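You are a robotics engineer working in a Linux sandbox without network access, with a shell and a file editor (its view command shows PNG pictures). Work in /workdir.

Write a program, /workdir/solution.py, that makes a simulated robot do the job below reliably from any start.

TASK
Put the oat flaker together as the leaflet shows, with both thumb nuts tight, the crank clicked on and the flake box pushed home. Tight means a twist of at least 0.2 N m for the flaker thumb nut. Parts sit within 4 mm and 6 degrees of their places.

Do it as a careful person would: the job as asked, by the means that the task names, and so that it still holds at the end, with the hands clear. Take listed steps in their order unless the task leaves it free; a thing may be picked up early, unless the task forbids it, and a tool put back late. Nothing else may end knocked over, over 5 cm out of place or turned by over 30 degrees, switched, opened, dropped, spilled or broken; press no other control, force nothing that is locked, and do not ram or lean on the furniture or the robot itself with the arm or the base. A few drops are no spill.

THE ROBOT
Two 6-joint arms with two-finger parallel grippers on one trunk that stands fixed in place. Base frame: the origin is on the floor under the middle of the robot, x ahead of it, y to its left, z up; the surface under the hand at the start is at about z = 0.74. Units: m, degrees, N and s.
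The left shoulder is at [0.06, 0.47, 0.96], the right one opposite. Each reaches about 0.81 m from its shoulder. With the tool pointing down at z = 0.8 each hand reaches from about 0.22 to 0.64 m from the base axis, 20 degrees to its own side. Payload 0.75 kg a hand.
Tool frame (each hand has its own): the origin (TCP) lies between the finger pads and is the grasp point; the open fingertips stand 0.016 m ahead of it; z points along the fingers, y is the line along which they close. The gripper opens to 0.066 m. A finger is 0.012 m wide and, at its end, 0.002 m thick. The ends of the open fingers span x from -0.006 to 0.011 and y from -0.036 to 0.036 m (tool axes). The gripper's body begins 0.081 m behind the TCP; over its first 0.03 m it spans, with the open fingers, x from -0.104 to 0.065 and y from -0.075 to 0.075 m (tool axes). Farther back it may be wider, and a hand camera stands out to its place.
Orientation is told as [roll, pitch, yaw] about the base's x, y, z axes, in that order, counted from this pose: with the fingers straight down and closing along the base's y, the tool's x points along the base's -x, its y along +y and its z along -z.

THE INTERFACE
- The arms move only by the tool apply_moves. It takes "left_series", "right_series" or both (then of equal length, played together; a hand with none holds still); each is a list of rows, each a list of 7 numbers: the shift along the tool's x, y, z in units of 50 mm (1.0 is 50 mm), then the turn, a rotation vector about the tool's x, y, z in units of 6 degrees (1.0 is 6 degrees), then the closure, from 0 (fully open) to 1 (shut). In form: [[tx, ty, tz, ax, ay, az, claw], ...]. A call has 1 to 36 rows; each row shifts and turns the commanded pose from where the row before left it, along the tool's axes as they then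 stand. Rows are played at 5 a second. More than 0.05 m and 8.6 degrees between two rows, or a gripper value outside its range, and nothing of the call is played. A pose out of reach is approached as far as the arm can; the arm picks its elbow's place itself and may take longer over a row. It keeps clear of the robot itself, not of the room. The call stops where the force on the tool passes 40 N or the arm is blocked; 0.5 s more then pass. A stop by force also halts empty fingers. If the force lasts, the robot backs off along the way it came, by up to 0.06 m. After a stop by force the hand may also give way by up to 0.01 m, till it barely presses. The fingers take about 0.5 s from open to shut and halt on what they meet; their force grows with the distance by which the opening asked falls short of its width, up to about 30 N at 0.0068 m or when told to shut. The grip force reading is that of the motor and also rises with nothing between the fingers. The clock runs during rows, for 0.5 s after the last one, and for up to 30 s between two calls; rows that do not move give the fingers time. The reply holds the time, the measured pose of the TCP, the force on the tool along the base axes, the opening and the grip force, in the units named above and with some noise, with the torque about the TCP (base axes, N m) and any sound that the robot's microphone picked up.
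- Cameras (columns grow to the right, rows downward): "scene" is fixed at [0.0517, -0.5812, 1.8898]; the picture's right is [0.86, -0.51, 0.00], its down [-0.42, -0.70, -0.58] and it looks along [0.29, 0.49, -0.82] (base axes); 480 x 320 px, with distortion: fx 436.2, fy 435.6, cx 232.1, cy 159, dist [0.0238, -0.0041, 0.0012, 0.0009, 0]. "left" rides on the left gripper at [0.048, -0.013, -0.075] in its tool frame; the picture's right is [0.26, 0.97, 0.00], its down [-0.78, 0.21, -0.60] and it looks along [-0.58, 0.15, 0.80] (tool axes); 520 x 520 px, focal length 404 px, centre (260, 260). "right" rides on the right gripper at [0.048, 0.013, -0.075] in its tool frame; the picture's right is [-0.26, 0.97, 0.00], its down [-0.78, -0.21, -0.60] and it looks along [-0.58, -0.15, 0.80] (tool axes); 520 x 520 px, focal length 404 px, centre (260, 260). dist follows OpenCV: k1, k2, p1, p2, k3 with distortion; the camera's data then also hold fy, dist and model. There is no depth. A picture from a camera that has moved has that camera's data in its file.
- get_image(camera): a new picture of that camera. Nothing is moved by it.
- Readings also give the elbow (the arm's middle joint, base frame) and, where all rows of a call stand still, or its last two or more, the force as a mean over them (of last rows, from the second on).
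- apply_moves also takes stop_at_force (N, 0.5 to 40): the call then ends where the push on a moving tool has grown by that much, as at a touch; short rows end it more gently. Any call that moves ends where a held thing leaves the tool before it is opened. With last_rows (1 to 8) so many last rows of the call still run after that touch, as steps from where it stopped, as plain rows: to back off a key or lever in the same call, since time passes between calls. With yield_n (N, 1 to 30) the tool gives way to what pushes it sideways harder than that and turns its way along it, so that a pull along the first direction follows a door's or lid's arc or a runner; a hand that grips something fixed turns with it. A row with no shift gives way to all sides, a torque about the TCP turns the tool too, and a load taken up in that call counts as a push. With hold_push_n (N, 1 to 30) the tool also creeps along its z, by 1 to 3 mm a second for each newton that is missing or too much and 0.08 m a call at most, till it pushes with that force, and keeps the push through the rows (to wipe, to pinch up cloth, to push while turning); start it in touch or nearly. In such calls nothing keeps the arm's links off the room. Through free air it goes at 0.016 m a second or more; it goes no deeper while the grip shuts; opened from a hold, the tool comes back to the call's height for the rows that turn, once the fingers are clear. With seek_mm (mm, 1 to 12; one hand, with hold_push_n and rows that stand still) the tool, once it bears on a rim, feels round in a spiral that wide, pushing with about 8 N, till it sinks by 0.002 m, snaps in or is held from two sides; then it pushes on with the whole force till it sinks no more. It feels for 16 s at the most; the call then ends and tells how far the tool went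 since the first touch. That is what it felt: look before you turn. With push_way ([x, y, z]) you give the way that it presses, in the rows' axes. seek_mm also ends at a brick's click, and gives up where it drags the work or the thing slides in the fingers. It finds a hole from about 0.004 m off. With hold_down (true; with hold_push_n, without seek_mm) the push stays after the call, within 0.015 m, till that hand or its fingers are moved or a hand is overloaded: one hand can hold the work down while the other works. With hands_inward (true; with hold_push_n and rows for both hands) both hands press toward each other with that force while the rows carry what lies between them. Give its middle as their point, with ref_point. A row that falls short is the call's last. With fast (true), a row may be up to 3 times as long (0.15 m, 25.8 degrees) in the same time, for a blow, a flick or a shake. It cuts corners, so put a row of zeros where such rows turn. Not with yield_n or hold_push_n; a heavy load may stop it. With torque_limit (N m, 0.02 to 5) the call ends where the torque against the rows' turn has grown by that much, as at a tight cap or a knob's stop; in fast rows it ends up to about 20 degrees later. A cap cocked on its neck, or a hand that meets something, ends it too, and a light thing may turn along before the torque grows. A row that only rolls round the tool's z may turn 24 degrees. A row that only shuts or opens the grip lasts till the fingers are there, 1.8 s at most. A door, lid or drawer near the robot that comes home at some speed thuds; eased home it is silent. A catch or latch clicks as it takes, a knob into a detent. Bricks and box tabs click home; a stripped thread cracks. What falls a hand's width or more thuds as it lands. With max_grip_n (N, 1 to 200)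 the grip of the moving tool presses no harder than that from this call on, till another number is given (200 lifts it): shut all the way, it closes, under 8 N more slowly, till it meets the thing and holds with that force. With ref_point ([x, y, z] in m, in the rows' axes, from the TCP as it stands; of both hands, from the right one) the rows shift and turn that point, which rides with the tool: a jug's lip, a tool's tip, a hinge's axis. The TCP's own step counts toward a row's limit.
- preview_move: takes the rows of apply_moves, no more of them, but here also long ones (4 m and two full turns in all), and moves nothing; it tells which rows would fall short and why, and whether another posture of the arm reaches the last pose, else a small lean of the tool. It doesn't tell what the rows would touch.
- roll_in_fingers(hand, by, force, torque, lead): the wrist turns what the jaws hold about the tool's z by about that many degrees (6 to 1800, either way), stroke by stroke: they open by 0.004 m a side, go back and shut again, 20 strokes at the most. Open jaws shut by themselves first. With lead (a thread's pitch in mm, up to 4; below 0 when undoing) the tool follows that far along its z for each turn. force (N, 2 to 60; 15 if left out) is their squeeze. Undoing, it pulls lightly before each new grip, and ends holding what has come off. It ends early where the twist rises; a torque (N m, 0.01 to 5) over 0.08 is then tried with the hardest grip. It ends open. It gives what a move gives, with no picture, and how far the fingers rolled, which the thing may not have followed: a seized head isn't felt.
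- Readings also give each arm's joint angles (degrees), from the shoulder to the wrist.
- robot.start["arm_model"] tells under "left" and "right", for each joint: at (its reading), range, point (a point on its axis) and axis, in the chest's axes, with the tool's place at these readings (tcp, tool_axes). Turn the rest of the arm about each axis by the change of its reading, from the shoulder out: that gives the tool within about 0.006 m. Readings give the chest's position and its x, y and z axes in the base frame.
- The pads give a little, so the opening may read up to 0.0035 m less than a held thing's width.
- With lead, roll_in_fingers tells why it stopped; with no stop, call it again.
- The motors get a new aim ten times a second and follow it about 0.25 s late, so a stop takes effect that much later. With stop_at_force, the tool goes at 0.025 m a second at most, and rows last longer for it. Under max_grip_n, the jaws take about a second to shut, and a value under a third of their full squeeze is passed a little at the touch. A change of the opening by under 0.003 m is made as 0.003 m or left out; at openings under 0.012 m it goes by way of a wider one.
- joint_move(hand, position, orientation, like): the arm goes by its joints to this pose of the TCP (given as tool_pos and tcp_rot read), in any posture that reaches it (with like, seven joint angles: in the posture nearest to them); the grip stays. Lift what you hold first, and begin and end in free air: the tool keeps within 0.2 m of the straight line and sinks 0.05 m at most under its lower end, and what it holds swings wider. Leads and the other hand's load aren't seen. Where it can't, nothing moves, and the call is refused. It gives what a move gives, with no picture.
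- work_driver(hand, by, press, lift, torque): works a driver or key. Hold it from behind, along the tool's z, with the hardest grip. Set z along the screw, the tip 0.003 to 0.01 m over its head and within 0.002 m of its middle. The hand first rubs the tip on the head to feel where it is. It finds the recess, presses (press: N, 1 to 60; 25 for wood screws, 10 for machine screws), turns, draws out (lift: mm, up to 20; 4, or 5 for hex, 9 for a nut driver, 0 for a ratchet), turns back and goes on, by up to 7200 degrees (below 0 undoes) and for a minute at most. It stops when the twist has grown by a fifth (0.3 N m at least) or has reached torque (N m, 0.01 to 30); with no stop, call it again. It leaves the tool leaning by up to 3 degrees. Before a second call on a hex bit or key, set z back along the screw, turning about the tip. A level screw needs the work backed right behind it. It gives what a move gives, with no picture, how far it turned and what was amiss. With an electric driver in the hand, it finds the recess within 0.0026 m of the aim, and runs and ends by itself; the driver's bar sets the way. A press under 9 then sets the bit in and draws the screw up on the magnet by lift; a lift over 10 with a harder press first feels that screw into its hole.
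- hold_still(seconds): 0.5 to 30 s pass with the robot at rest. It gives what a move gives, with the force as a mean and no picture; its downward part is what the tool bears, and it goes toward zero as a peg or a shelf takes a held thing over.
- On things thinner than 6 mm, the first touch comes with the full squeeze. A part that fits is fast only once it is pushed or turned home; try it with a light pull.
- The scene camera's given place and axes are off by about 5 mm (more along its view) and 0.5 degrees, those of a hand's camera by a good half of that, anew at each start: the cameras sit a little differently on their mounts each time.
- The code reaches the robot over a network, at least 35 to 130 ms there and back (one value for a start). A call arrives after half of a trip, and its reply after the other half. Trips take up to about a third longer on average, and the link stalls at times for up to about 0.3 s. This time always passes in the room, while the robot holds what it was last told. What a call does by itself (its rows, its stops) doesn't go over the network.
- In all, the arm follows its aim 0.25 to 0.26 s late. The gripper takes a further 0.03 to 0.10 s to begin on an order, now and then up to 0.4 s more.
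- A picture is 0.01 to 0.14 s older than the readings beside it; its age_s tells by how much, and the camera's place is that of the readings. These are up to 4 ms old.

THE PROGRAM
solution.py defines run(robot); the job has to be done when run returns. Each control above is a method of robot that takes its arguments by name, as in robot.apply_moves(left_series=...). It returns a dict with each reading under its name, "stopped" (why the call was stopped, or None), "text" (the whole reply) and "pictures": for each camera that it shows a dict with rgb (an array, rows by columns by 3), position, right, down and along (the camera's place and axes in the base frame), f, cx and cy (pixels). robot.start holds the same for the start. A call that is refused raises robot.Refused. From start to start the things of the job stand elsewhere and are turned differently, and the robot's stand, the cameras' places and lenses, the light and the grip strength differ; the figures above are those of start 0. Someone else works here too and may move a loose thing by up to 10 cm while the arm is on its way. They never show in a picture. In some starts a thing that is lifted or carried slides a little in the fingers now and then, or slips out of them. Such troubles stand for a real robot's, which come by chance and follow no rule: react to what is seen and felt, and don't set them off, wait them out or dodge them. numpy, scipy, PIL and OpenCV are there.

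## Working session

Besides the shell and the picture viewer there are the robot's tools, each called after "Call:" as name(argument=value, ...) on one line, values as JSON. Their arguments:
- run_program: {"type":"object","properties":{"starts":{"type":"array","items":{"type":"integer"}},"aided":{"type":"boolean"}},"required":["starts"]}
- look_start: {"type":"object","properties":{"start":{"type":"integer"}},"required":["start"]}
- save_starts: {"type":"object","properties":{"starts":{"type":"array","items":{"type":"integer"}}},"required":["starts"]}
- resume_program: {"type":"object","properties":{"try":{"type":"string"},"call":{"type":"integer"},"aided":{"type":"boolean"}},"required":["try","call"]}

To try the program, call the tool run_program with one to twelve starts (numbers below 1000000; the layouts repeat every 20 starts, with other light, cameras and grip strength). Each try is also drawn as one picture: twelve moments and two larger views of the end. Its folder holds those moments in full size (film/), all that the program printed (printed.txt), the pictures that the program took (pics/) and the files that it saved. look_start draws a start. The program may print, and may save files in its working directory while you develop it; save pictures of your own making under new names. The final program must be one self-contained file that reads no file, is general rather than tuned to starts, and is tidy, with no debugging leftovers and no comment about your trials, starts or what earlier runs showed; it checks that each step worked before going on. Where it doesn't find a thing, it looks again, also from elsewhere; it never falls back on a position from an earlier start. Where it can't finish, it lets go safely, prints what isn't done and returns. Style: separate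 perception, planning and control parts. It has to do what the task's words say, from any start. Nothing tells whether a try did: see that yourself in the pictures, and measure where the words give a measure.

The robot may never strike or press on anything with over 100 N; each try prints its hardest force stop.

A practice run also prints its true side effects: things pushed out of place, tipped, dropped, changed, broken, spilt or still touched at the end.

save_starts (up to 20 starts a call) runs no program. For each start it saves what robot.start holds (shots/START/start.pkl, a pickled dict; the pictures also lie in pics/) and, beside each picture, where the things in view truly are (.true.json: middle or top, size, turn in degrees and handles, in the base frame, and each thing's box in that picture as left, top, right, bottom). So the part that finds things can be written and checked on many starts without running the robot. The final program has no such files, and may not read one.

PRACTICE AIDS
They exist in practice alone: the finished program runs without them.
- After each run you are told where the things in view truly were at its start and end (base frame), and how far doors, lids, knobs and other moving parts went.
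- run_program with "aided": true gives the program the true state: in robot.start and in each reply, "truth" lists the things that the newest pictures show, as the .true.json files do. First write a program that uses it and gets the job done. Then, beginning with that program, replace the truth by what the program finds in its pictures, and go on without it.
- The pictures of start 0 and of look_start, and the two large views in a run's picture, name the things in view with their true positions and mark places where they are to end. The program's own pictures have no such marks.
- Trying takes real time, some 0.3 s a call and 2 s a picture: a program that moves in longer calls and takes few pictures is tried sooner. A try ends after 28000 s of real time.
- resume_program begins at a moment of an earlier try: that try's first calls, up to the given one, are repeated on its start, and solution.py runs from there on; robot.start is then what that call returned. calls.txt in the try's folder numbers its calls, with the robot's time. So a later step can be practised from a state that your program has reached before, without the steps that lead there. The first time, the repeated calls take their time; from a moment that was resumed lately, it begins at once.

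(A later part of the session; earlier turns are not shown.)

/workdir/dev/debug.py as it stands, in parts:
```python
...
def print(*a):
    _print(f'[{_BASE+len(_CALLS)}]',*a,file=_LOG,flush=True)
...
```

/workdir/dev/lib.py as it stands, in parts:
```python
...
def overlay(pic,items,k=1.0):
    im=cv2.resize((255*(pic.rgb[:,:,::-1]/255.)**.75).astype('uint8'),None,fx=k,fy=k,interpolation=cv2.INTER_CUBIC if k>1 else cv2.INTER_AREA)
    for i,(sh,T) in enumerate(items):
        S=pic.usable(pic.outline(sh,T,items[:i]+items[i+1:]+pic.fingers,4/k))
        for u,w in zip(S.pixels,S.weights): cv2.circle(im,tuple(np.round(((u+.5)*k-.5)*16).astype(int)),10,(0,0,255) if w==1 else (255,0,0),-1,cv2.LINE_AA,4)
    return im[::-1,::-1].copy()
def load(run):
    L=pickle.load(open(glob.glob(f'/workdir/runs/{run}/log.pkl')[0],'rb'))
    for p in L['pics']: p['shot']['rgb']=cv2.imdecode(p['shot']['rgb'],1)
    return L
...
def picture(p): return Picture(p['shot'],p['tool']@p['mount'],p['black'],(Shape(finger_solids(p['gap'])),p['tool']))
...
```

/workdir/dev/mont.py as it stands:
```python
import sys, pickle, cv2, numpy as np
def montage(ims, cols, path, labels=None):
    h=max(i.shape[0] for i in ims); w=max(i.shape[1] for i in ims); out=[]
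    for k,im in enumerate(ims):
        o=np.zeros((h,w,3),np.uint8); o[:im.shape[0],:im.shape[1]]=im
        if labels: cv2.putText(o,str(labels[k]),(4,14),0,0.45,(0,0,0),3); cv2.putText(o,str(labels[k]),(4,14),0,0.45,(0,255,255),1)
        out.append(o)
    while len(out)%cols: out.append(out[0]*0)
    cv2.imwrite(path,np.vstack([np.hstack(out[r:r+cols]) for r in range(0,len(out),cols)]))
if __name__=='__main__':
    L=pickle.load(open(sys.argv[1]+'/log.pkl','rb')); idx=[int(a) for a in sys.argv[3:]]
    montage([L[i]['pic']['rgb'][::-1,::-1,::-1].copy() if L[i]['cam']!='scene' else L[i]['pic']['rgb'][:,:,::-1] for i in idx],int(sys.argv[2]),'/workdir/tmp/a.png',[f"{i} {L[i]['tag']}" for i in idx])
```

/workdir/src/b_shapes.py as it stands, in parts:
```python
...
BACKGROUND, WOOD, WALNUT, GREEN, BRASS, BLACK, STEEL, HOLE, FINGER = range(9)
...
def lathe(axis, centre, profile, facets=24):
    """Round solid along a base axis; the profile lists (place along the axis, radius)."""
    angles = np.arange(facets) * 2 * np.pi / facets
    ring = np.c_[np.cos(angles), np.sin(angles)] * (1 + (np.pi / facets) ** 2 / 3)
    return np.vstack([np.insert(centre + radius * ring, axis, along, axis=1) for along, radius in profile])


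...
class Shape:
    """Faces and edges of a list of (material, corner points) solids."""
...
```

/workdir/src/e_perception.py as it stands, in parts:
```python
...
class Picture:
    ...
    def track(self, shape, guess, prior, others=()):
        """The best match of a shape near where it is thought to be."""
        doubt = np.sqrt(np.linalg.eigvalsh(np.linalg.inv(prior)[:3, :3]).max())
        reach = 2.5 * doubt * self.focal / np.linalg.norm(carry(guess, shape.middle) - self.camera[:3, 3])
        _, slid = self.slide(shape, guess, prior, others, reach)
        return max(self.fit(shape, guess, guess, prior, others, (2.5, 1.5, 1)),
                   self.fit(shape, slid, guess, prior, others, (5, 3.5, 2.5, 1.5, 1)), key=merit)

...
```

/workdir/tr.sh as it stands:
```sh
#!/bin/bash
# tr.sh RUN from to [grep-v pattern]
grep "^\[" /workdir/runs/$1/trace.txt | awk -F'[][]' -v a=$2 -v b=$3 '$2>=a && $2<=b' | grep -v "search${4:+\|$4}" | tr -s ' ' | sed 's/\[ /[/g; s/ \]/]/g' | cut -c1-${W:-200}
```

Call:
run_program(starts=[0,1,4,5,6,7], aided=true)

```text
start 0: the program ran to its end; ended at 122 s after 84 calls; force stops 0; side effects: none; picture: runs/025_start0/film.png
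truly, at the start (base frame, m): short-axle roller middle [0.58, -0.209, 0.759], turned -150.0 degrees; long-axle roller middle [0.514, -0.21, 0.759], turned 145.0 degrees; bearing block middle [0.404, 0.248, 0.758], turned -75.0 degrees; bearing block middle [0.387, 0.311, 0.758], turned -75.0 degrees; flaker cover middle [0.49, 0.294, 0.755], turned -75.0 degrees; hopper middle [0.595, 0.311, 0.78], turned 15.0 degrees; flake box middle [0.477, 0.392, 0.77], turned -75.0 degrees; flaker thumb nut middle [0.4, -0.262, 0.757], turned -102.0 degrees; flaker thumb nut middle [0.346, -0.25, 0.757], turned -102.0 degrees; crank middle [0.408, -0.189, 0.755], turned 168.0 degrees; oat flaker frame middle [0.525, 0.03, 0.817], turned -90.0 degrees; flaker parts tray middle [0.485, 0.332, 0.745], turned -75.0 degrees; flaker fittings tray middle [0.466, -0.215, 0.745], turned -102.0 degrees
truly, at the end (base frame, m): short-axle roller middle [0.58, -0.209, 0.759], turned -150.0 degrees; long-axle roller middle [0.514, -0.21, 0.759], turned 145.0 degrees; bearing block middle [0.404, 0.248, 0.758], turned -75.0 degrees; bearing block middle [0.387, 0.311, 0.758], turned -75.0 degrees; flaker cover middle [0.49, 0.294, 0.755], turned -75.0 degrees; hopper middle [0.595, 0.311, 0.78], turned 15.0 degrees; flake box middle [0.477, 0.392, 0.77], turned -75.0 degrees; flaker thumb nut middle [0.4, -0.262, 0.757], turned -102.0 degrees; crank middle [0.408, -0.189, 0.755], turned 168.0 degrees; flaker fittings tray middle [0.466, -0.215, 0.745], turned -102.0 degrees; flaker parts tray middle [0.485, 0.332, 0.745], turned -75.0 degrees; oat flaker frame middle [0.43, 0.002, 0.817], turned -91.0 degrees; flaker leaflet middle [0.791, 0.016, 0.873], turned -88.0 degrees
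truly, parts that move: brown gift box lid flap turns from 90 (shut) to 0 (open) degrees: 0 at the start, 0 to 0 on the way, 0 at the end; brown gift box lid turns from 90 (shut) to 0 (open) degrees: 0 at the start, 0 to 0 on the way, 0 at the end; brown gift box right lid wing turns from 90 (shut) to 0 (open) degrees: 0 at the start, 0 to 0 on the way, 0 at the end; brown gift box left lid wing turns from 90 (shut) to 0 (open) degrees: 0 at the start, 0 to 0 on the way, 0 at the end
<run_path>.Trouble: no way to hold the short roller was found
real 150s cpu 13s pics 26

start 1: the program ran to its end; ended at 447 s after 275 calls; force stops 0; side effects: none; picture: runs/025_start1/film.png
truly, at the start (base frame, m): short-axle roller middle [0.551, -0.261, 0.759], turned -144.0 degrees; long-axle roller middle [0.485, -0.269, 0.759], turned 151.0 degrees; bearing block middle [0.363, 0.224, 0.758], turned -66.0 degrees; bearing block middle [0.337, 0.283, 0.758], turned -66.0 degrees; flaker cover middle [0.441, 0.282, 0.755], turned -66.0 degrees; hopper middle [0.542, 0.314, 0.78], turned 24.0 degrees; flake box middle [0.413, 0.377, 0.77], turned -66.0 degrees; flaker thumb nut middle [0.377, -0.332, 0.757], turned -97.0 degrees; flaker thumb nut middle [0.322, -0.325, 0.757], turned -97.0 degrees; crank middle [0.378, -0.258, 0.755], turned 173.0 degrees; oat flaker frame middle [0.475, -0.02, 0.817], turned -90.0 degrees; flaker fittings tray middle [0.439, -0.278, 0.745], turned -97.0 degrees; flaker parts tray middle [0.43, 0.319, 0.745], turned -66.0 degrees
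truly, at the end (base frame, m): short-axle roller middle [0.45, 0.002, 0.832], turned 2.0 degrees; long-axle roller middle [0.42, -0.011, 0.832], turned 2.0 degrees; bearing block middle [0.433, 0.041, 0.851], turned 92.0 degrees; bearing block middle [0.437, -0.034, 0.851], turned -88.0 degrees; flaker cover middle [0.434, 0.004, 0.876], turned -88.0 degrees; hopper middle [0.542, 0.314, 0.78], turned 24.0 degrees; flake box middle [0.413, 0.377, 0.77], turned -66.0 degrees; flaker thumb nut middle [0.377, -0.332, 0.757], turned -97.0 degrees; flaker thumb nut middle [0.322, -0.325, 0.757], turned -97.0 degrees; crank middle [0.378, -0.258, 0.755], turned 173.0 degrees; oat flaker frame middle [0.435, 0.003, 0.817], turned -88.0 degrees; flaker fittings tray middle [0.438, -0.278, 0.745], turned -97.0 degrees; flaker leaflet middle [0.731, 0.038, 0.873], turned -92.0 degrees; flaker parts tray middle [0.43, 0.319, 0.745], turned -66.0 degrees
truly, parts that move: brown gift box lid flap turns from 90 (shut) to 0 (open) degrees: 0 at the start, 0 to 0 on the way, 0 at the end; brown gift box lid turns from 90 (shut) to 0 (open) degrees: 0 at the start, 0 to 0 on the way, 0 at the end; brown gift box left lid wing turns from 90 (shut) to 0 (open) degrees: 0 at the start, 0 to 0 on the way, 0 at the end
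<run_path>.Trouble: the frame is not where it was
real 551s cpu 38s pics 82

start 4: the program ran to its end; ended at 453 s after 295 calls; force stops 0; side effects: none; picture: runs/025_start4/film.png
truly, at the start (base frame, m): short-axle roller middle [0.603, -0.149, 0.759], turned -136.0 degrees; long-axle roller middle [0.539, -0.166, 0.759], turned 159.0 degrees; bearing block middle [0.365, 0.285, 0.758], turned -101.0 degrees; bearing block middle [0.377, 0.349, 0.758], turned -101.0 degrees; flaker cover middle [0.462, 0.288, 0.755], turned -101.0 degrees; hopper middle [0.563, 0.256, 0.78], turned -11.0 degrees; flake box middle [0.494, 0.382, 0.77], turned -101.0 degrees; flaker thumb nut middle [0.441, -0.244, 0.757], turned -88.0 degrees; flaker thumb nut middle [0.386, -0.245, 0.757], turned -88.0 degrees; crank middle [0.431, -0.171, 0.755], turned -178.0 degrees; oat flaker frame middle [0.525, 0.03, 0.817], turned -90.0 degrees; flaker fittings tray middle [0.494, -0.182, 0.745], turned -88.0 degrees; flaker parts tray middle [0.475, 0.324, 0.745], turned -101.0 degrees
truly, at the end (base frame, m): short-axle roller middle [0.431, 0.005, 0.832], turned -147.0 degrees; long-axle roller middle [0.401, -0.009, 0.832], turned -1.0 degrees; bearing block middle [0.418, 0.042, 0.851], turned -92.0 degrees; bearing block middle [0.415, -0.032, 0.851], turned 88.0 degrees; flaker cover middle [0.416, 0.004, 0.876], turned -92.0 degrees; hopper middle [0.563, 0.256, 0.78], turned -11.0 degrees; flake box middle [0.494, 0.382, 0.77], turned -101.0 degrees; flaker thumb nut middle [0.439, -0.244, 0.757], turned -88.0 degrees; flaker thumb nut middle [0.384, -0.246, 0.757], turned -88.0 degrees; crank middle [0.429, -0.172, 0.755], turned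 -178.0 degrees; oat flaker frame middle [0.416, 0.005, 0.817], turned -91.0 degrees; flaker fittings tray middle [0.492, -0.183, 0.745], turned -88.0 degrees; flaker parts tray middle [0.475, 0.324, 0.745], turned -101.0 degrees; flaker leaflet middle [0.779, 0.025, 0.873], turned -85.0 degrees
truly, parts that move: brown gift box lid flap turns from 90 (shut) to 0 (open) degrees: 0 at the start, 0 to 0 on the way, 0 at the end; brown gift box left lid wing turns from 90 (shut) to 0 (open) degrees: 0 at the start, 0 to 0 on the way, 0 at the end; brown gift box lid turns from 90 (shut) to 0 (open) degrees: 0 at the start, 0 to 0 on the way, 0 at the end; brown gift box right lid wing turns from 90 (shut) to 0 (open) degrees: 0 at the start, 0 to 0 on the way, 0 at the end
<run_path>.Trouble: the frame is not where it was
real 572s cpu 42s pics 86

start 5: the program ran to its end; ended at 1131 s after 600 calls; force stops 0; side effects: none; picture: runs/025_start5/film.png
truly, at the start (base frame, m): short-axle roller middle [0.58, -0.199, 0.759], turned -121.0 degrees; long-axle roller middle [0.522, -0.232, 0.759], turned 174.0 degrees; bearing block middle [0.371, 0.27, 0.758], turned -90.0 degrees; bearing block middle [0.371, 0.335, 0.758], turned -90.0 degrees; flaker cover middle [0.466, 0.291, 0.755], turned -90.0 degrees; hopper middle [0.571, 0.279, 0.78], turned 0.0 degrees; flake box middle [0.479, 0.389, 0.77], turned -90.0 degrees; flaker thumb nut middle [0.447, -0.332, 0.757], turned -74.0 degrees; flaker thumb nut middle [0.394, -0.348, 0.757], turned -74.0 degrees; crank middle [0.419, -0.264, 0.755], turned -164.0 degrees; flaker parts tray middle [0.471, 0.329, 0.745], turned -90.0 degrees; oat flaker frame middle [0.525, 0.08,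 0.817], turned -90.0 degrees; flaker fittings tray middle [0.483, -0.259, 0.745], turned -74.0 degrees
truly, at the end (base frame, m): bearing block middle [0.439, 0.031, 0.851], turned -86.0 degrees; bearing block middle [0.445, -0.044, 0.851], turned -86.0 degrees; flaker cover middle [0.441, -0.007, 0.876], turned -86.0 degrees; hopper middle [0.441, -0.008, 0.909], turned 96.0 degrees; flake box middle [0.479, 0.389, 0.77], turned -90.0 degrees; flaker thumb nut middle [0.483, -0.041, 0.886], turned 31.0 degrees; flaker thumb nut middle [0.4, 0.028, 0.886], turned -2.0 degrees; crank middle [0.405, -0.272, 0.755], turned -170.0 degrees; flaker fittings tray middle [0.485, -0.259, 0.745], turned -74.0 degrees; oat flaker frame middle [0.442, -0.007, 0.817], turned -86.0 degrees; brown gift box lid flap middle [0.465, -0.539, 0.741], turned to 0.0 degrees (shut 90.0, open 0.0); flaker parts tray middle [0.471, 0.329, 0.745], turned -90.0 degrees; brown gift box left lid wing middle [0.365, -0.632, 0.741], turned to 0.0 degrees (shut 90.0, open 0.0); brown gift box lid middle [0.465, -0.635, 0.741], turned to 0.0 degrees (shut 90.0, open 0.0)
truly, parts that move: brown gift box lid flap turns from 90 (shut) to 0 (open) degrees: 0 at the start, 0 to 0 on the way, 0 at the end; brown gift box left lid wing turns from 90 (shut) to 0 (open) degrees: 0 at the start, 0 to 0 on the way, 0 at the end; brown gift box lid turns from 90 (shut) to 0 (open) degrees: 0 at the start, 0 to 0 on the way, 0 at the end; brown gift box left back ear turns from 90 (shut) to 0 (open) degrees: 0 at the start, 0 to 0 on the way, 0 at the end; brown gift box right lid wing turns from 90 (shut) to 0 (open) degrees: 0 at the start, 0 to 0 on the way, 0 at the end
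<run_path>.Trouble: the crank is not in the fingers
real 1450s cpu 62s pics 130

start 6: the program ran to its end; ended at 716 s after 408 calls; force stops 0; side effects: none; picture: runs/025_start6/film.png
truly, at the start (base frame, m): short-axle roller middle [0.535, -0.197, 0.759], turned -142.0 degrees; long-axle roller middle [0.469, -0.207, 0.759], turned 153.0 degrees; bearing block middle [0.343, 0.273, 0.758], turned -82.0 degrees; bearing block middle [0.334, 0.337, 0.758], turned -82.0 degrees; flaker cover middle [0.434, 0.308, 0.755], turned -82.0 degrees; hopper middle [0.54, 0.31, 0.78], turned 8.0 degrees; flake box middle [0.433, 0.406, 0.77], turned -82.0 degrees; flaker thumb nut middle [0.364, -0.275, 0.757], turned -94.0 degrees; flaker thumb nut middle [0.31, -0.271, 0.757], turned -94.0 degrees; crank middle [0.362, -0.201, 0.755], turned 176.0 degrees; flaker parts tray middle [0.434, 0.346, 0.745], turned -82.0 degrees; oat flaker frame middle [0.475, 0.08, 0.817], turned -90.0 degrees; flaker fittings tray middle [0.424, -0.219, 0.745], turned -94.0 degrees
truly, at the end (base frame, m): short-axle roller middle [0.439, -0.007, 0.832], turned 1.0 degrees; long-axle roller middle [0.408, -0.021, 0.832], turned 1.0 degrees; bearing block middle [0.424, -0.043, 0.851], turned -89.0 degrees; bearing block middle [0.424, 0.03, 0.851], turned -89.0 degrees; flaker cover middle [0.424, -0.007, 0.876], turned 91.0 degrees; hopper middle [0.54, 0.31, 0.78], turned 8.0 degrees; flake box middle [0.433, 0.406, 0.77], turned -82.0 degrees; flaker thumb nut middle [0.384, 0.03, 0.886], turned 25.0 degrees; flaker thumb nut middle [0.309, -0.271, 0.757], turned -94.0 degrees; crank middle [0.362, -0.201, 0.755], turned 176.0 degrees; flaker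 fittings tray middle [0.423, -0.219, 0.745], turned -94.0 degrees; flaker parts tray middle [0.434, 0.346, 0.745], turned -82.0 degrees; oat flaker frame middle [0.423, -0.006, 0.817], turned -89.0 degrees
truly, parts that move: brown gift box lid flap turns from 90 (shut) to 0 (open) degrees: 0 at the start, 0 to 0 on the way, 0 at the end; brown gift box lid turns from 90 (shut) to 0 (open) degrees: 0 at the start, 0 to 0 on the way, 0 at the end; brown gift box right lid wing turns from 90 (shut) to 0 (open) degrees: 0 at the start, 0 to 0 on the way, 0 at the end; brown gift box left lid wing turns from 90 (shut) to 0 (open) degrees: 0 at the start, 0 to 0 on the way, 0 at the end
<run_path>.Trouble: the thumb nut is no longer where it was
real 881s cpu 49s pics 100

start 7: the program ran to its end; ended at 458 s after 280 calls; force stops 0; side effects: none; picture: runs/025_start7/film.png
truly, at the start (base frame, m): short-axle roller middle [0.51, -0.156, 0.759], turned -140.0 degrees; long-axle roller middle [0.445, -0.168, 0.759], turned 155.0 degrees; bearing block middle [0.311, 0.419, 0.758], turned -116.0 degrees; bearing block middle [0.339, 0.477, 0.758], turned -116.0 degrees; flaker cover middle [0.407, 0.398, 0.755], turned -116.0 degrees; hopper middle [0.496, 0.342, 0.78], turned -26.0 degrees; flake box middle [0.461, 0.48, 0.77], turned -116.0 degrees; flaker thumb nut middle [0.286, -0.236, 0.757], turned -93.0 degrees; crank middle [0.337, -0.165, 0.755], turned 177.0 degrees; oat flaker frame middle [0.475, 0.13, 0.817], turned -90.0 degrees; flaker fittings tray middle [0.399, -0.181, 0.745], turned -93.0 degrees; flaker parts tray middle [0.428, 0.43, 0.745], turned -116.0 degrees; flaker leaflet middle [0.731, 0.136, 0.873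], turned -92.0 degrees
truly, at the end (base frame, m): short-axle roller middle [0.439, 0.015, 0.832], turned 0.0 degrees; long-axle roller middle [0.408, 0.0, 0.832], turned 1.0 degrees; bearing block middle [0.422, 0.053, 0.851], turned 90.0 degrees; bearing block middle [0.423, -0.021, 0.851], turned 91.0 degrees; flaker cover middle [0.423, 0.016, 0.876], turned -89.0 degrees; hopper middle [0.496, 0.342, 0.78], turned -26.0 degrees; flake box middle [0.461, 0.48, 0.77], turned -116.0 degrees; flaker thumb nut middle [0.341, -0.238, 0.757], turned -93.0 degrees; flaker thumb nut middle [0.286, -0.236, 0.757], turned -93.0 degrees; crank middle [0.337, -0.165, 0.755], turned 177.0 degrees; oat flaker frame middle [0.423, 0.017, 0.817], turned -89.0 degrees; flaker fittings tray middle [0.399, -0.181, 0.745], turned -93.0 degrees; flaker leaflet middle [0.731, 0.136, 0.873], turned -92.0 degrees; flaker parts tray middle [0.428, 0.43, 0.745], turned -116.0 degrees
truly, parts that move: brown gift box lid flap turns from 90 (shut) to 0 (open) degrees: 0 at the start, 0 to 0 on the way, 0 at the end; brown gift box lid turns from 90 (shut) to 0 (open) degrees: 0 at the start, 0 to 0 on the way, 0 at the end; brown gift box right lid wing turns from 90 (shut) to 0 (open) degrees: 0 at the start, 0 to 0 on the way, 0 at the end; brown gift box right back ear turns from 90 (shut) to 0 (open) degrees: 0 at the start, 0 to 0 on the way, 0 at the end; brown gift box left lid wing turns from 90 (shut) to 0 (open) degrees: 0 at the start, 0 to 0 on the way, 0 at the end; brown gift box back wall turns from 90 (shut) to 0 (open) degrees: -0 at the start, -0 to -0 on the way, -0 at the end
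<run_path>.Trouble: the frame is not where it was
real 554s cpu 41s pics 84
```

```bash
cd /workdir; ./tr.sh 025_start0 76 90 | tail -5; ./tr.sh 025_start1 274 280; ./tr.sh 025_start6 400 420 | tail -4; ./tr.sh 025_start5 300 700 "pic\|cam\|held\|loose" | cut -c1-130
```

```text
[84] pic25 track thumb nut q0.00 s0 at [396.4 -266.4 742.5] 5.9 [0. 0. 0. 0. 0. 0.]
[84] pic25 track thumb nut q0.00 s0 at [342.2 -254.2 742.5] 8.4 [0. 0. 0. 0. 0. 0.]
[84] pic25 track crank q0.00 s0 at [439.5 -163.2 752.6] -12.7 [0. 0. 0. 0. 0. 0.]
[84] loose [('short roller', [577, -214, 758]), ('short roller', [743, -90, 758])]
[84] Traceback (most recent call last):
[275] pic81 track flaker q0.27 s15 at [434.7 0.7 739.2] 1.7 [-0.8 0.4 -0.4 0. -0.1 -0.3]
[275] Traceback (most recent call last):
[404] loose [('crank', [393, -165, 753]), ('thumb nut', [310, -270, 743])]
[404] plan thumb nut cost 18 bend 1 pick z [-0.09 0.24 -0.97] x-70 m21 put z [0.25 0.07 -0.97] x-164 m12 room [12.8, 9.1]
[408] pic99 track thumb nut q0.29 s25 at [310.4 -270.9 744.4] 4.7 [-0.1 -1. 1.6 0. -0. -0.2]
[408] Traceback (most recent call last):
[304] gauged [-1.8 0.1 57.1 -1.2 1.2 0.2] [-3.1 -4.8 -0.4]
[307] gauged [0.2 -1.1 21.5 -1.1 0.3 0.1] [3.2 4.6 -0.5]
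[311] lined up [0.5 -0.5 23.9 -0.6 -0. -0.2] [2.3 3. -0.4]
[312] advance [-0.2 0. 18.1 0. 0.3 -0.1] [0.6 2.4 0.3]
[313] advance [-0.3 0.3 5.9 -0.3 -0. 0.3] [2.4 2.5 2.2]
[315] gauged [-0.4 0.4 6. -1.3 2.3 0.1] [2.4 2.5 2.2]
[318] strokes left 0 90
[324] nut 0 6.9 [0.8 -1.3 0.9]
[330] nut 1 6.1 [4.6 -4.7 -1.]
[348] nut 4 4.6 [4.1 -5.3 -0.4]
[368] nut 8 2.4 [3.7 -5.9 0.3]
[386] nut 12 0.5 [2.1 -1.5 -1.5]
[389] >> apply_moves stopped in row 3 (left hand): the torque grew by the amount asked; the commanded pose is now the measured one
[393] nut 13 0.5 [0.7 -0.4 -2.7]
[395] twist 2.5 0.26 [0.15 0.12 0.27] [1.5 -1.9 3.8]
[396] twist 5.0 0.32 [0.08 0.18 0.33] [2. -3.4 3.1]
[397] twist 7.5 0.39 [-0.07 0.01 0.39] [-0.6 0.3 -0.4]
[398] twist 10.0 0.4 [-0.07 -0.03 0.39] [-2.6 2.3 -1.3]
[399] twist 12.5 0.43 [-0.08 0.04 0.42] [-2.2 0.7 -1.]
[403] CHECKPOINT fit thumb nut
[413] at grip [1.23 0.17 0.57 0.08 -0.36 -0.12]
[416] CHECKPOINT holding
[423] gauged [1.8 1.1 50.9 0.5 -0.4 -0.1] [3.8 4.1 1.2]
[426] gauged [0.1 -1.1 26.3 -0.3 0.2 -0.] [1.4 1.1 0.8]
[430] lined up [-0.1 0. 25.2 -0. 0.2 -0.] [-4.1 -3.9 -0.8]
[431] advance [0.1 -0.3 16.3 -0.1 0. -0.] [-0.8 -0.3 0.5]
[432] advance [0.2 0.6 9.1 0.1 -0.1 0.] [1.3 -0.7 1.2]
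[433] advance [0.5 0.1 5.3 0.1 -0.1 -0.1] [-3.8 -3. 3.3]
[435] gauged [0.2 0. 5.6 -1.1 2.3 0.1] [-3.8 -3. 3.3]
[438] strokes right 30 75
[444] nut 0 6.5 [-1.3 -1. 0.6]
[452] nut 1 6.4 [-5.1 -4.8 -1.3]
[466] nut 4 5.0 [-4.6 -3.1 -0.6]
[488] nut 8 3.4 [3.2 1. 1.]
[510] nut 12 1.6 [-6.5 -3.8 -0.2]
[531] >> apply_moves stopped in row 9 (right hand): the torque grew by the amount asked; the commanded pose is now the measured on
[535] nut 16 0.6 [-5.8 -4.5 -0.5]
[538] twist 2.5 0.38 [-0.12 0.14 0.37] [4.4 1.5 7.3]
[539] twist 5.0 0.38 [-0.11 0.13 0.3] [4.9 2.9 6.7]
[540] twist 7.5 0.38 [-0.05 0.13 0.24] [3.2 1.7 7.6]
[541] twist 10.0 0.38 [-0.08 0.14 0.24] [3.2 0.4 7.5]
[542] twist 12.5 0.38 [-0.14 0.22 0.23] [2.9 1.4 6.6]
[543] twist 15.0 0.38 [-0.14 0.24 0.37] [5.5 2.1 5.2]
[544] twist 17.5 0.48 [-0.09 0.23 0.47] [5.2 3. 5.1]
[548] CHECKPOINT fit hopper
[559] at grip [0.28 0.81 -0.71 0.33 -0.17 -0.]
[562] CHECKPOINT holding
[568] gauged [-0.6 4.6 45.9 1.8 1.6 -0.3] [4. -6.6 0.]
[571] gauged [-1.1 1. 14.5 0.6 0.7 0.2] [4.7 -7.8 0.5]
[572] lined up [-0.4 0.1 18.3 0.3 0.5 0.2] [0.9 -0.5 -2.3]
[573] advance [-0.1 0.2 11.9 0.4 0.3 -0.4] [2.2 -4.7 2.7]
[574] advance [0.3 -0. 11.9 0.4 -0.1 -0.7] [0.9 -1.9 3.7]
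[577] sought [-0.2 0.9 1.8 -1.6 -1.6 -0.5] [-0.1 1.6 0.4]
[578] advance [-1. 0.7 0.6 -0.1 0.3 -0.1] [-3.4 6.3 -0.3]
[579] advance [-1. 0.7 0.6 -0. 0.3 -0.] [-3.1 6.6 0.6]
[581] gauged [0.1 0.8 0.8 -0.2 0.3 0.2] [-3.1 6.6 0.6]
[585] CHECKPOINT fit crank
[597] at grip [-1.12 0.59 0.58 0.26 -0.06 -0.01]
[600] Traceback (most recent call last):
```

```bash
cd /workdir && ./tr.sh 025_start5 585 700 | grep -v "q0.00"| cut -c1-170; grep "loose\|search short" runs/025_start0/trace.txt | cut -c1-200; cd dev; python - <<'E'
from lib import *
ims=[cv2.resize(cv2.imread(f'/workdir/runs/{r}/ov/{n}.jpg'),(400,400),interpolation=cv2.INTER_AREA) for r,n in (('025_start0',25),('025_start1',81),('025_start6',99),('025_start5',127),('025_start5',128))]
L=load('025_start5'); ims.append(cv2.resize(overlay(picture(L['pics'][129]),[]),(400,400)))
montage(ims,3,'/workdir/tmp/a.jpg')
print([ (n,r.get('right_finger_gap')) for n,k,r in L['calls'][-5:]])
E
```

```text
[585] pic125 track flaker q0.56 s61 at [434.7 -8.5 739.9] 3.9 [-2.7 -2.2 0.2 0. 0.4 -0.7]
[585] pic125 track hopper q0.70 s250 at [434.8 -9.2 872.3] 4.9 [-0.8 -0.7 -0.1 -0.2 0. 1.]
[585] CHECKPOINT fit crank
[590] pic126 track crank q0.68 s68 at [429.7 -222.6 753.3] 16.3 [-0.3 -0.5 -0.1 -0.1 -0. 0.2]
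[590] loose [('crank', [430, -223, 753])]
[590] plan crank cost 21 bend 1 pick z [-0.16 0.55 -0.82] x-74 m35 put z [-0.18 0.56 -0.81] x-93 m35 room [30.0, 30.0]
[594] pic127 track crank q0.69 s126 at [430.3 -223.3 754.7] 16.1 [0.6 -0.7 1.2 0.1 0. -0.]
[596] pic128 track crank q0.65 s126 at [430.2 -223.7 754.7] 16.2 [-0.1 -0.4 0.1 -0.1 -0. 0.1]
[597] at grip [-1.12 0.59 0.58 0.26 -0.06 -0.01]
[599] >> apply_moves stopped in row 9 (right hand): the held thing left the tool; the commanded pose is now the measured one
[600] Traceback (most recent call last):
[82]   pic24 search short roller q0.54 s43 at [ 512.4 -200.2  758.1] 167.6 
[82] loose [('crank', [439, -163, 753]), ('long roller', [512, -200, 758]), ('thumb nut', [396, -266, 743]), ('thumb nut', [342, -254, 742]), ('short roller', [744, -95, 758])]
[84]   pic25 search short roller q0.55 s41 at [ 576.9 -214.1  757.7] 167.9 
[84] loose [('short roller', [577, -214, 758]), ('short roller', [743, -90, 758])]
[('get_image', None), ('apply_moves', 0.0429), ('apply_moves', 0.0203), ('apply_moves', 0.0), ('get_image', None)]
```

View /workdir/tmp/a.jpg

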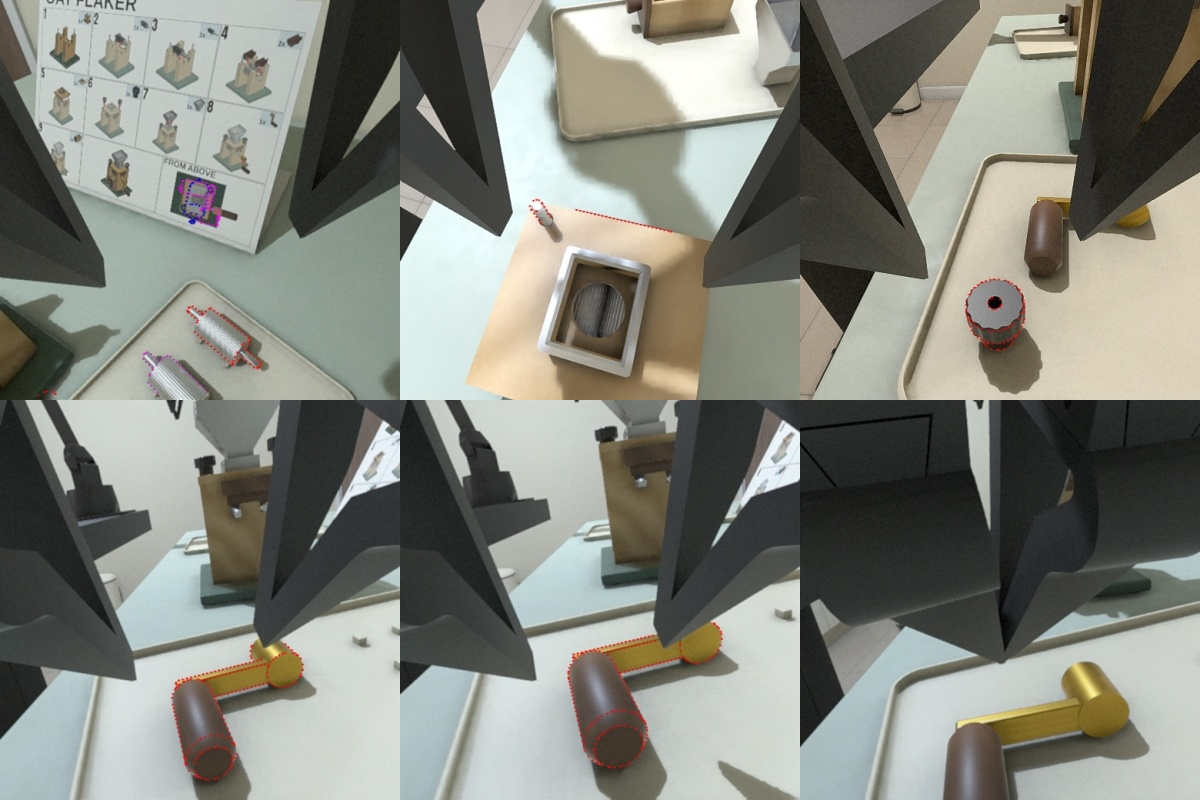

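```bash
cd /workdir/dev; cat >> lib.py <<'E'
def fits(run,name,kind='track'):
    L=load(run)
    for n,p in enumerate(L['pics']):
        for f in p['fits']:
            if f['name']==name and f['kind']==kind and f['result'] and f['result'][3]>0: yield n,p,f,[(Shape(r),T) for r,T in f['others']]
E
cat > t9.py <<'E'
from lib import *
def nut(r,top,r0=9,z=15): return Shape([(BLACK, lathe(2, (0, 0), [(0, r0), (z, r0)])), (BLACK, lathe(2, (0, 0), [(z, r), (26, r)])),(HOLE, lathe(2, (0, 0), [(25, 3.1), (26.02, 3.1)], 16))]+[(STEEL,lathe(2,(0,0),[(25,r-.01),(26.01,r-.01)]))]*top)
V={'old':nut(13.2,0),'top':nut(13.2,1),'12.9':nut(12.9,1),'12.6':nut(12.6,1),'steel':Shape([(STEEL if m==BLACK else m,p) for m,p in nut(12.9,0).recipe])}; R={k:[] for k in V}
for run in ('025_start6','025_start5','021_start3','021_start15'):
    for n,p,f,oth in fits(run,'thumb nut'):
        pic=picture(p)
        for k,s in V.items(): R[k].append(pic.track(s,f['guess'],f['prior'],oth).quality)
for k in V: print(k,len(R[k]),np.percentile(R[k],[0,5,25,50,75]))
E
python t9.py
```

```text
old 92 [0.29 0.39 0.53 0.64 0.71]
top 92 [0.4  0.44 0.53 0.58 0.63]
12.9 92 [0.41 0.45 0.51 0.57 0.64]
12.6 92 [0.41 0.43 0.48 0.55 0.63]
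steel 92 [0.42 0.5  0.62 0.7  0.78]
```

```bash
cd /workdir && ls src dev && wc -l src/*
```

```text
dev:
base0.py
debug.py
ed.py
ex1.py
ex10.py
ex2.py
ex3.py
ex4.py
ex5.py
ex6.py
ex7.py
ex8.py
ex9.py
lib.py
m1.py
m2.py
m3.py
m4.py
m5.py
m6.py
m7.py
m8.py
mont.py
ov.py
pm.py
res.py
t1.py
t2.py
t3.py
t4.py
t5.py
t6.py
t7.py
t8.py
t9.py
v1.py
x1.py
z1.py
z2.py
z3.py

src:
0_header.py
a_geometry.py
b_shapes.py
c_parts.py
d_chain.py
e_perception.py
f_planning.py
g_control.py
h_bench.py
i_job.py
   18 src/0_header.py
   94 src/a_geometry.py
  125 src/b_shapes.py
  143 src/c_parts.py
   93 src/d_chain.py
  353 src/e_perception.py
  170 src/f_planning.py
  177 src/g_control.py
  184 src/h_bench.py
  242 src/i_job.py
 1599 total
```

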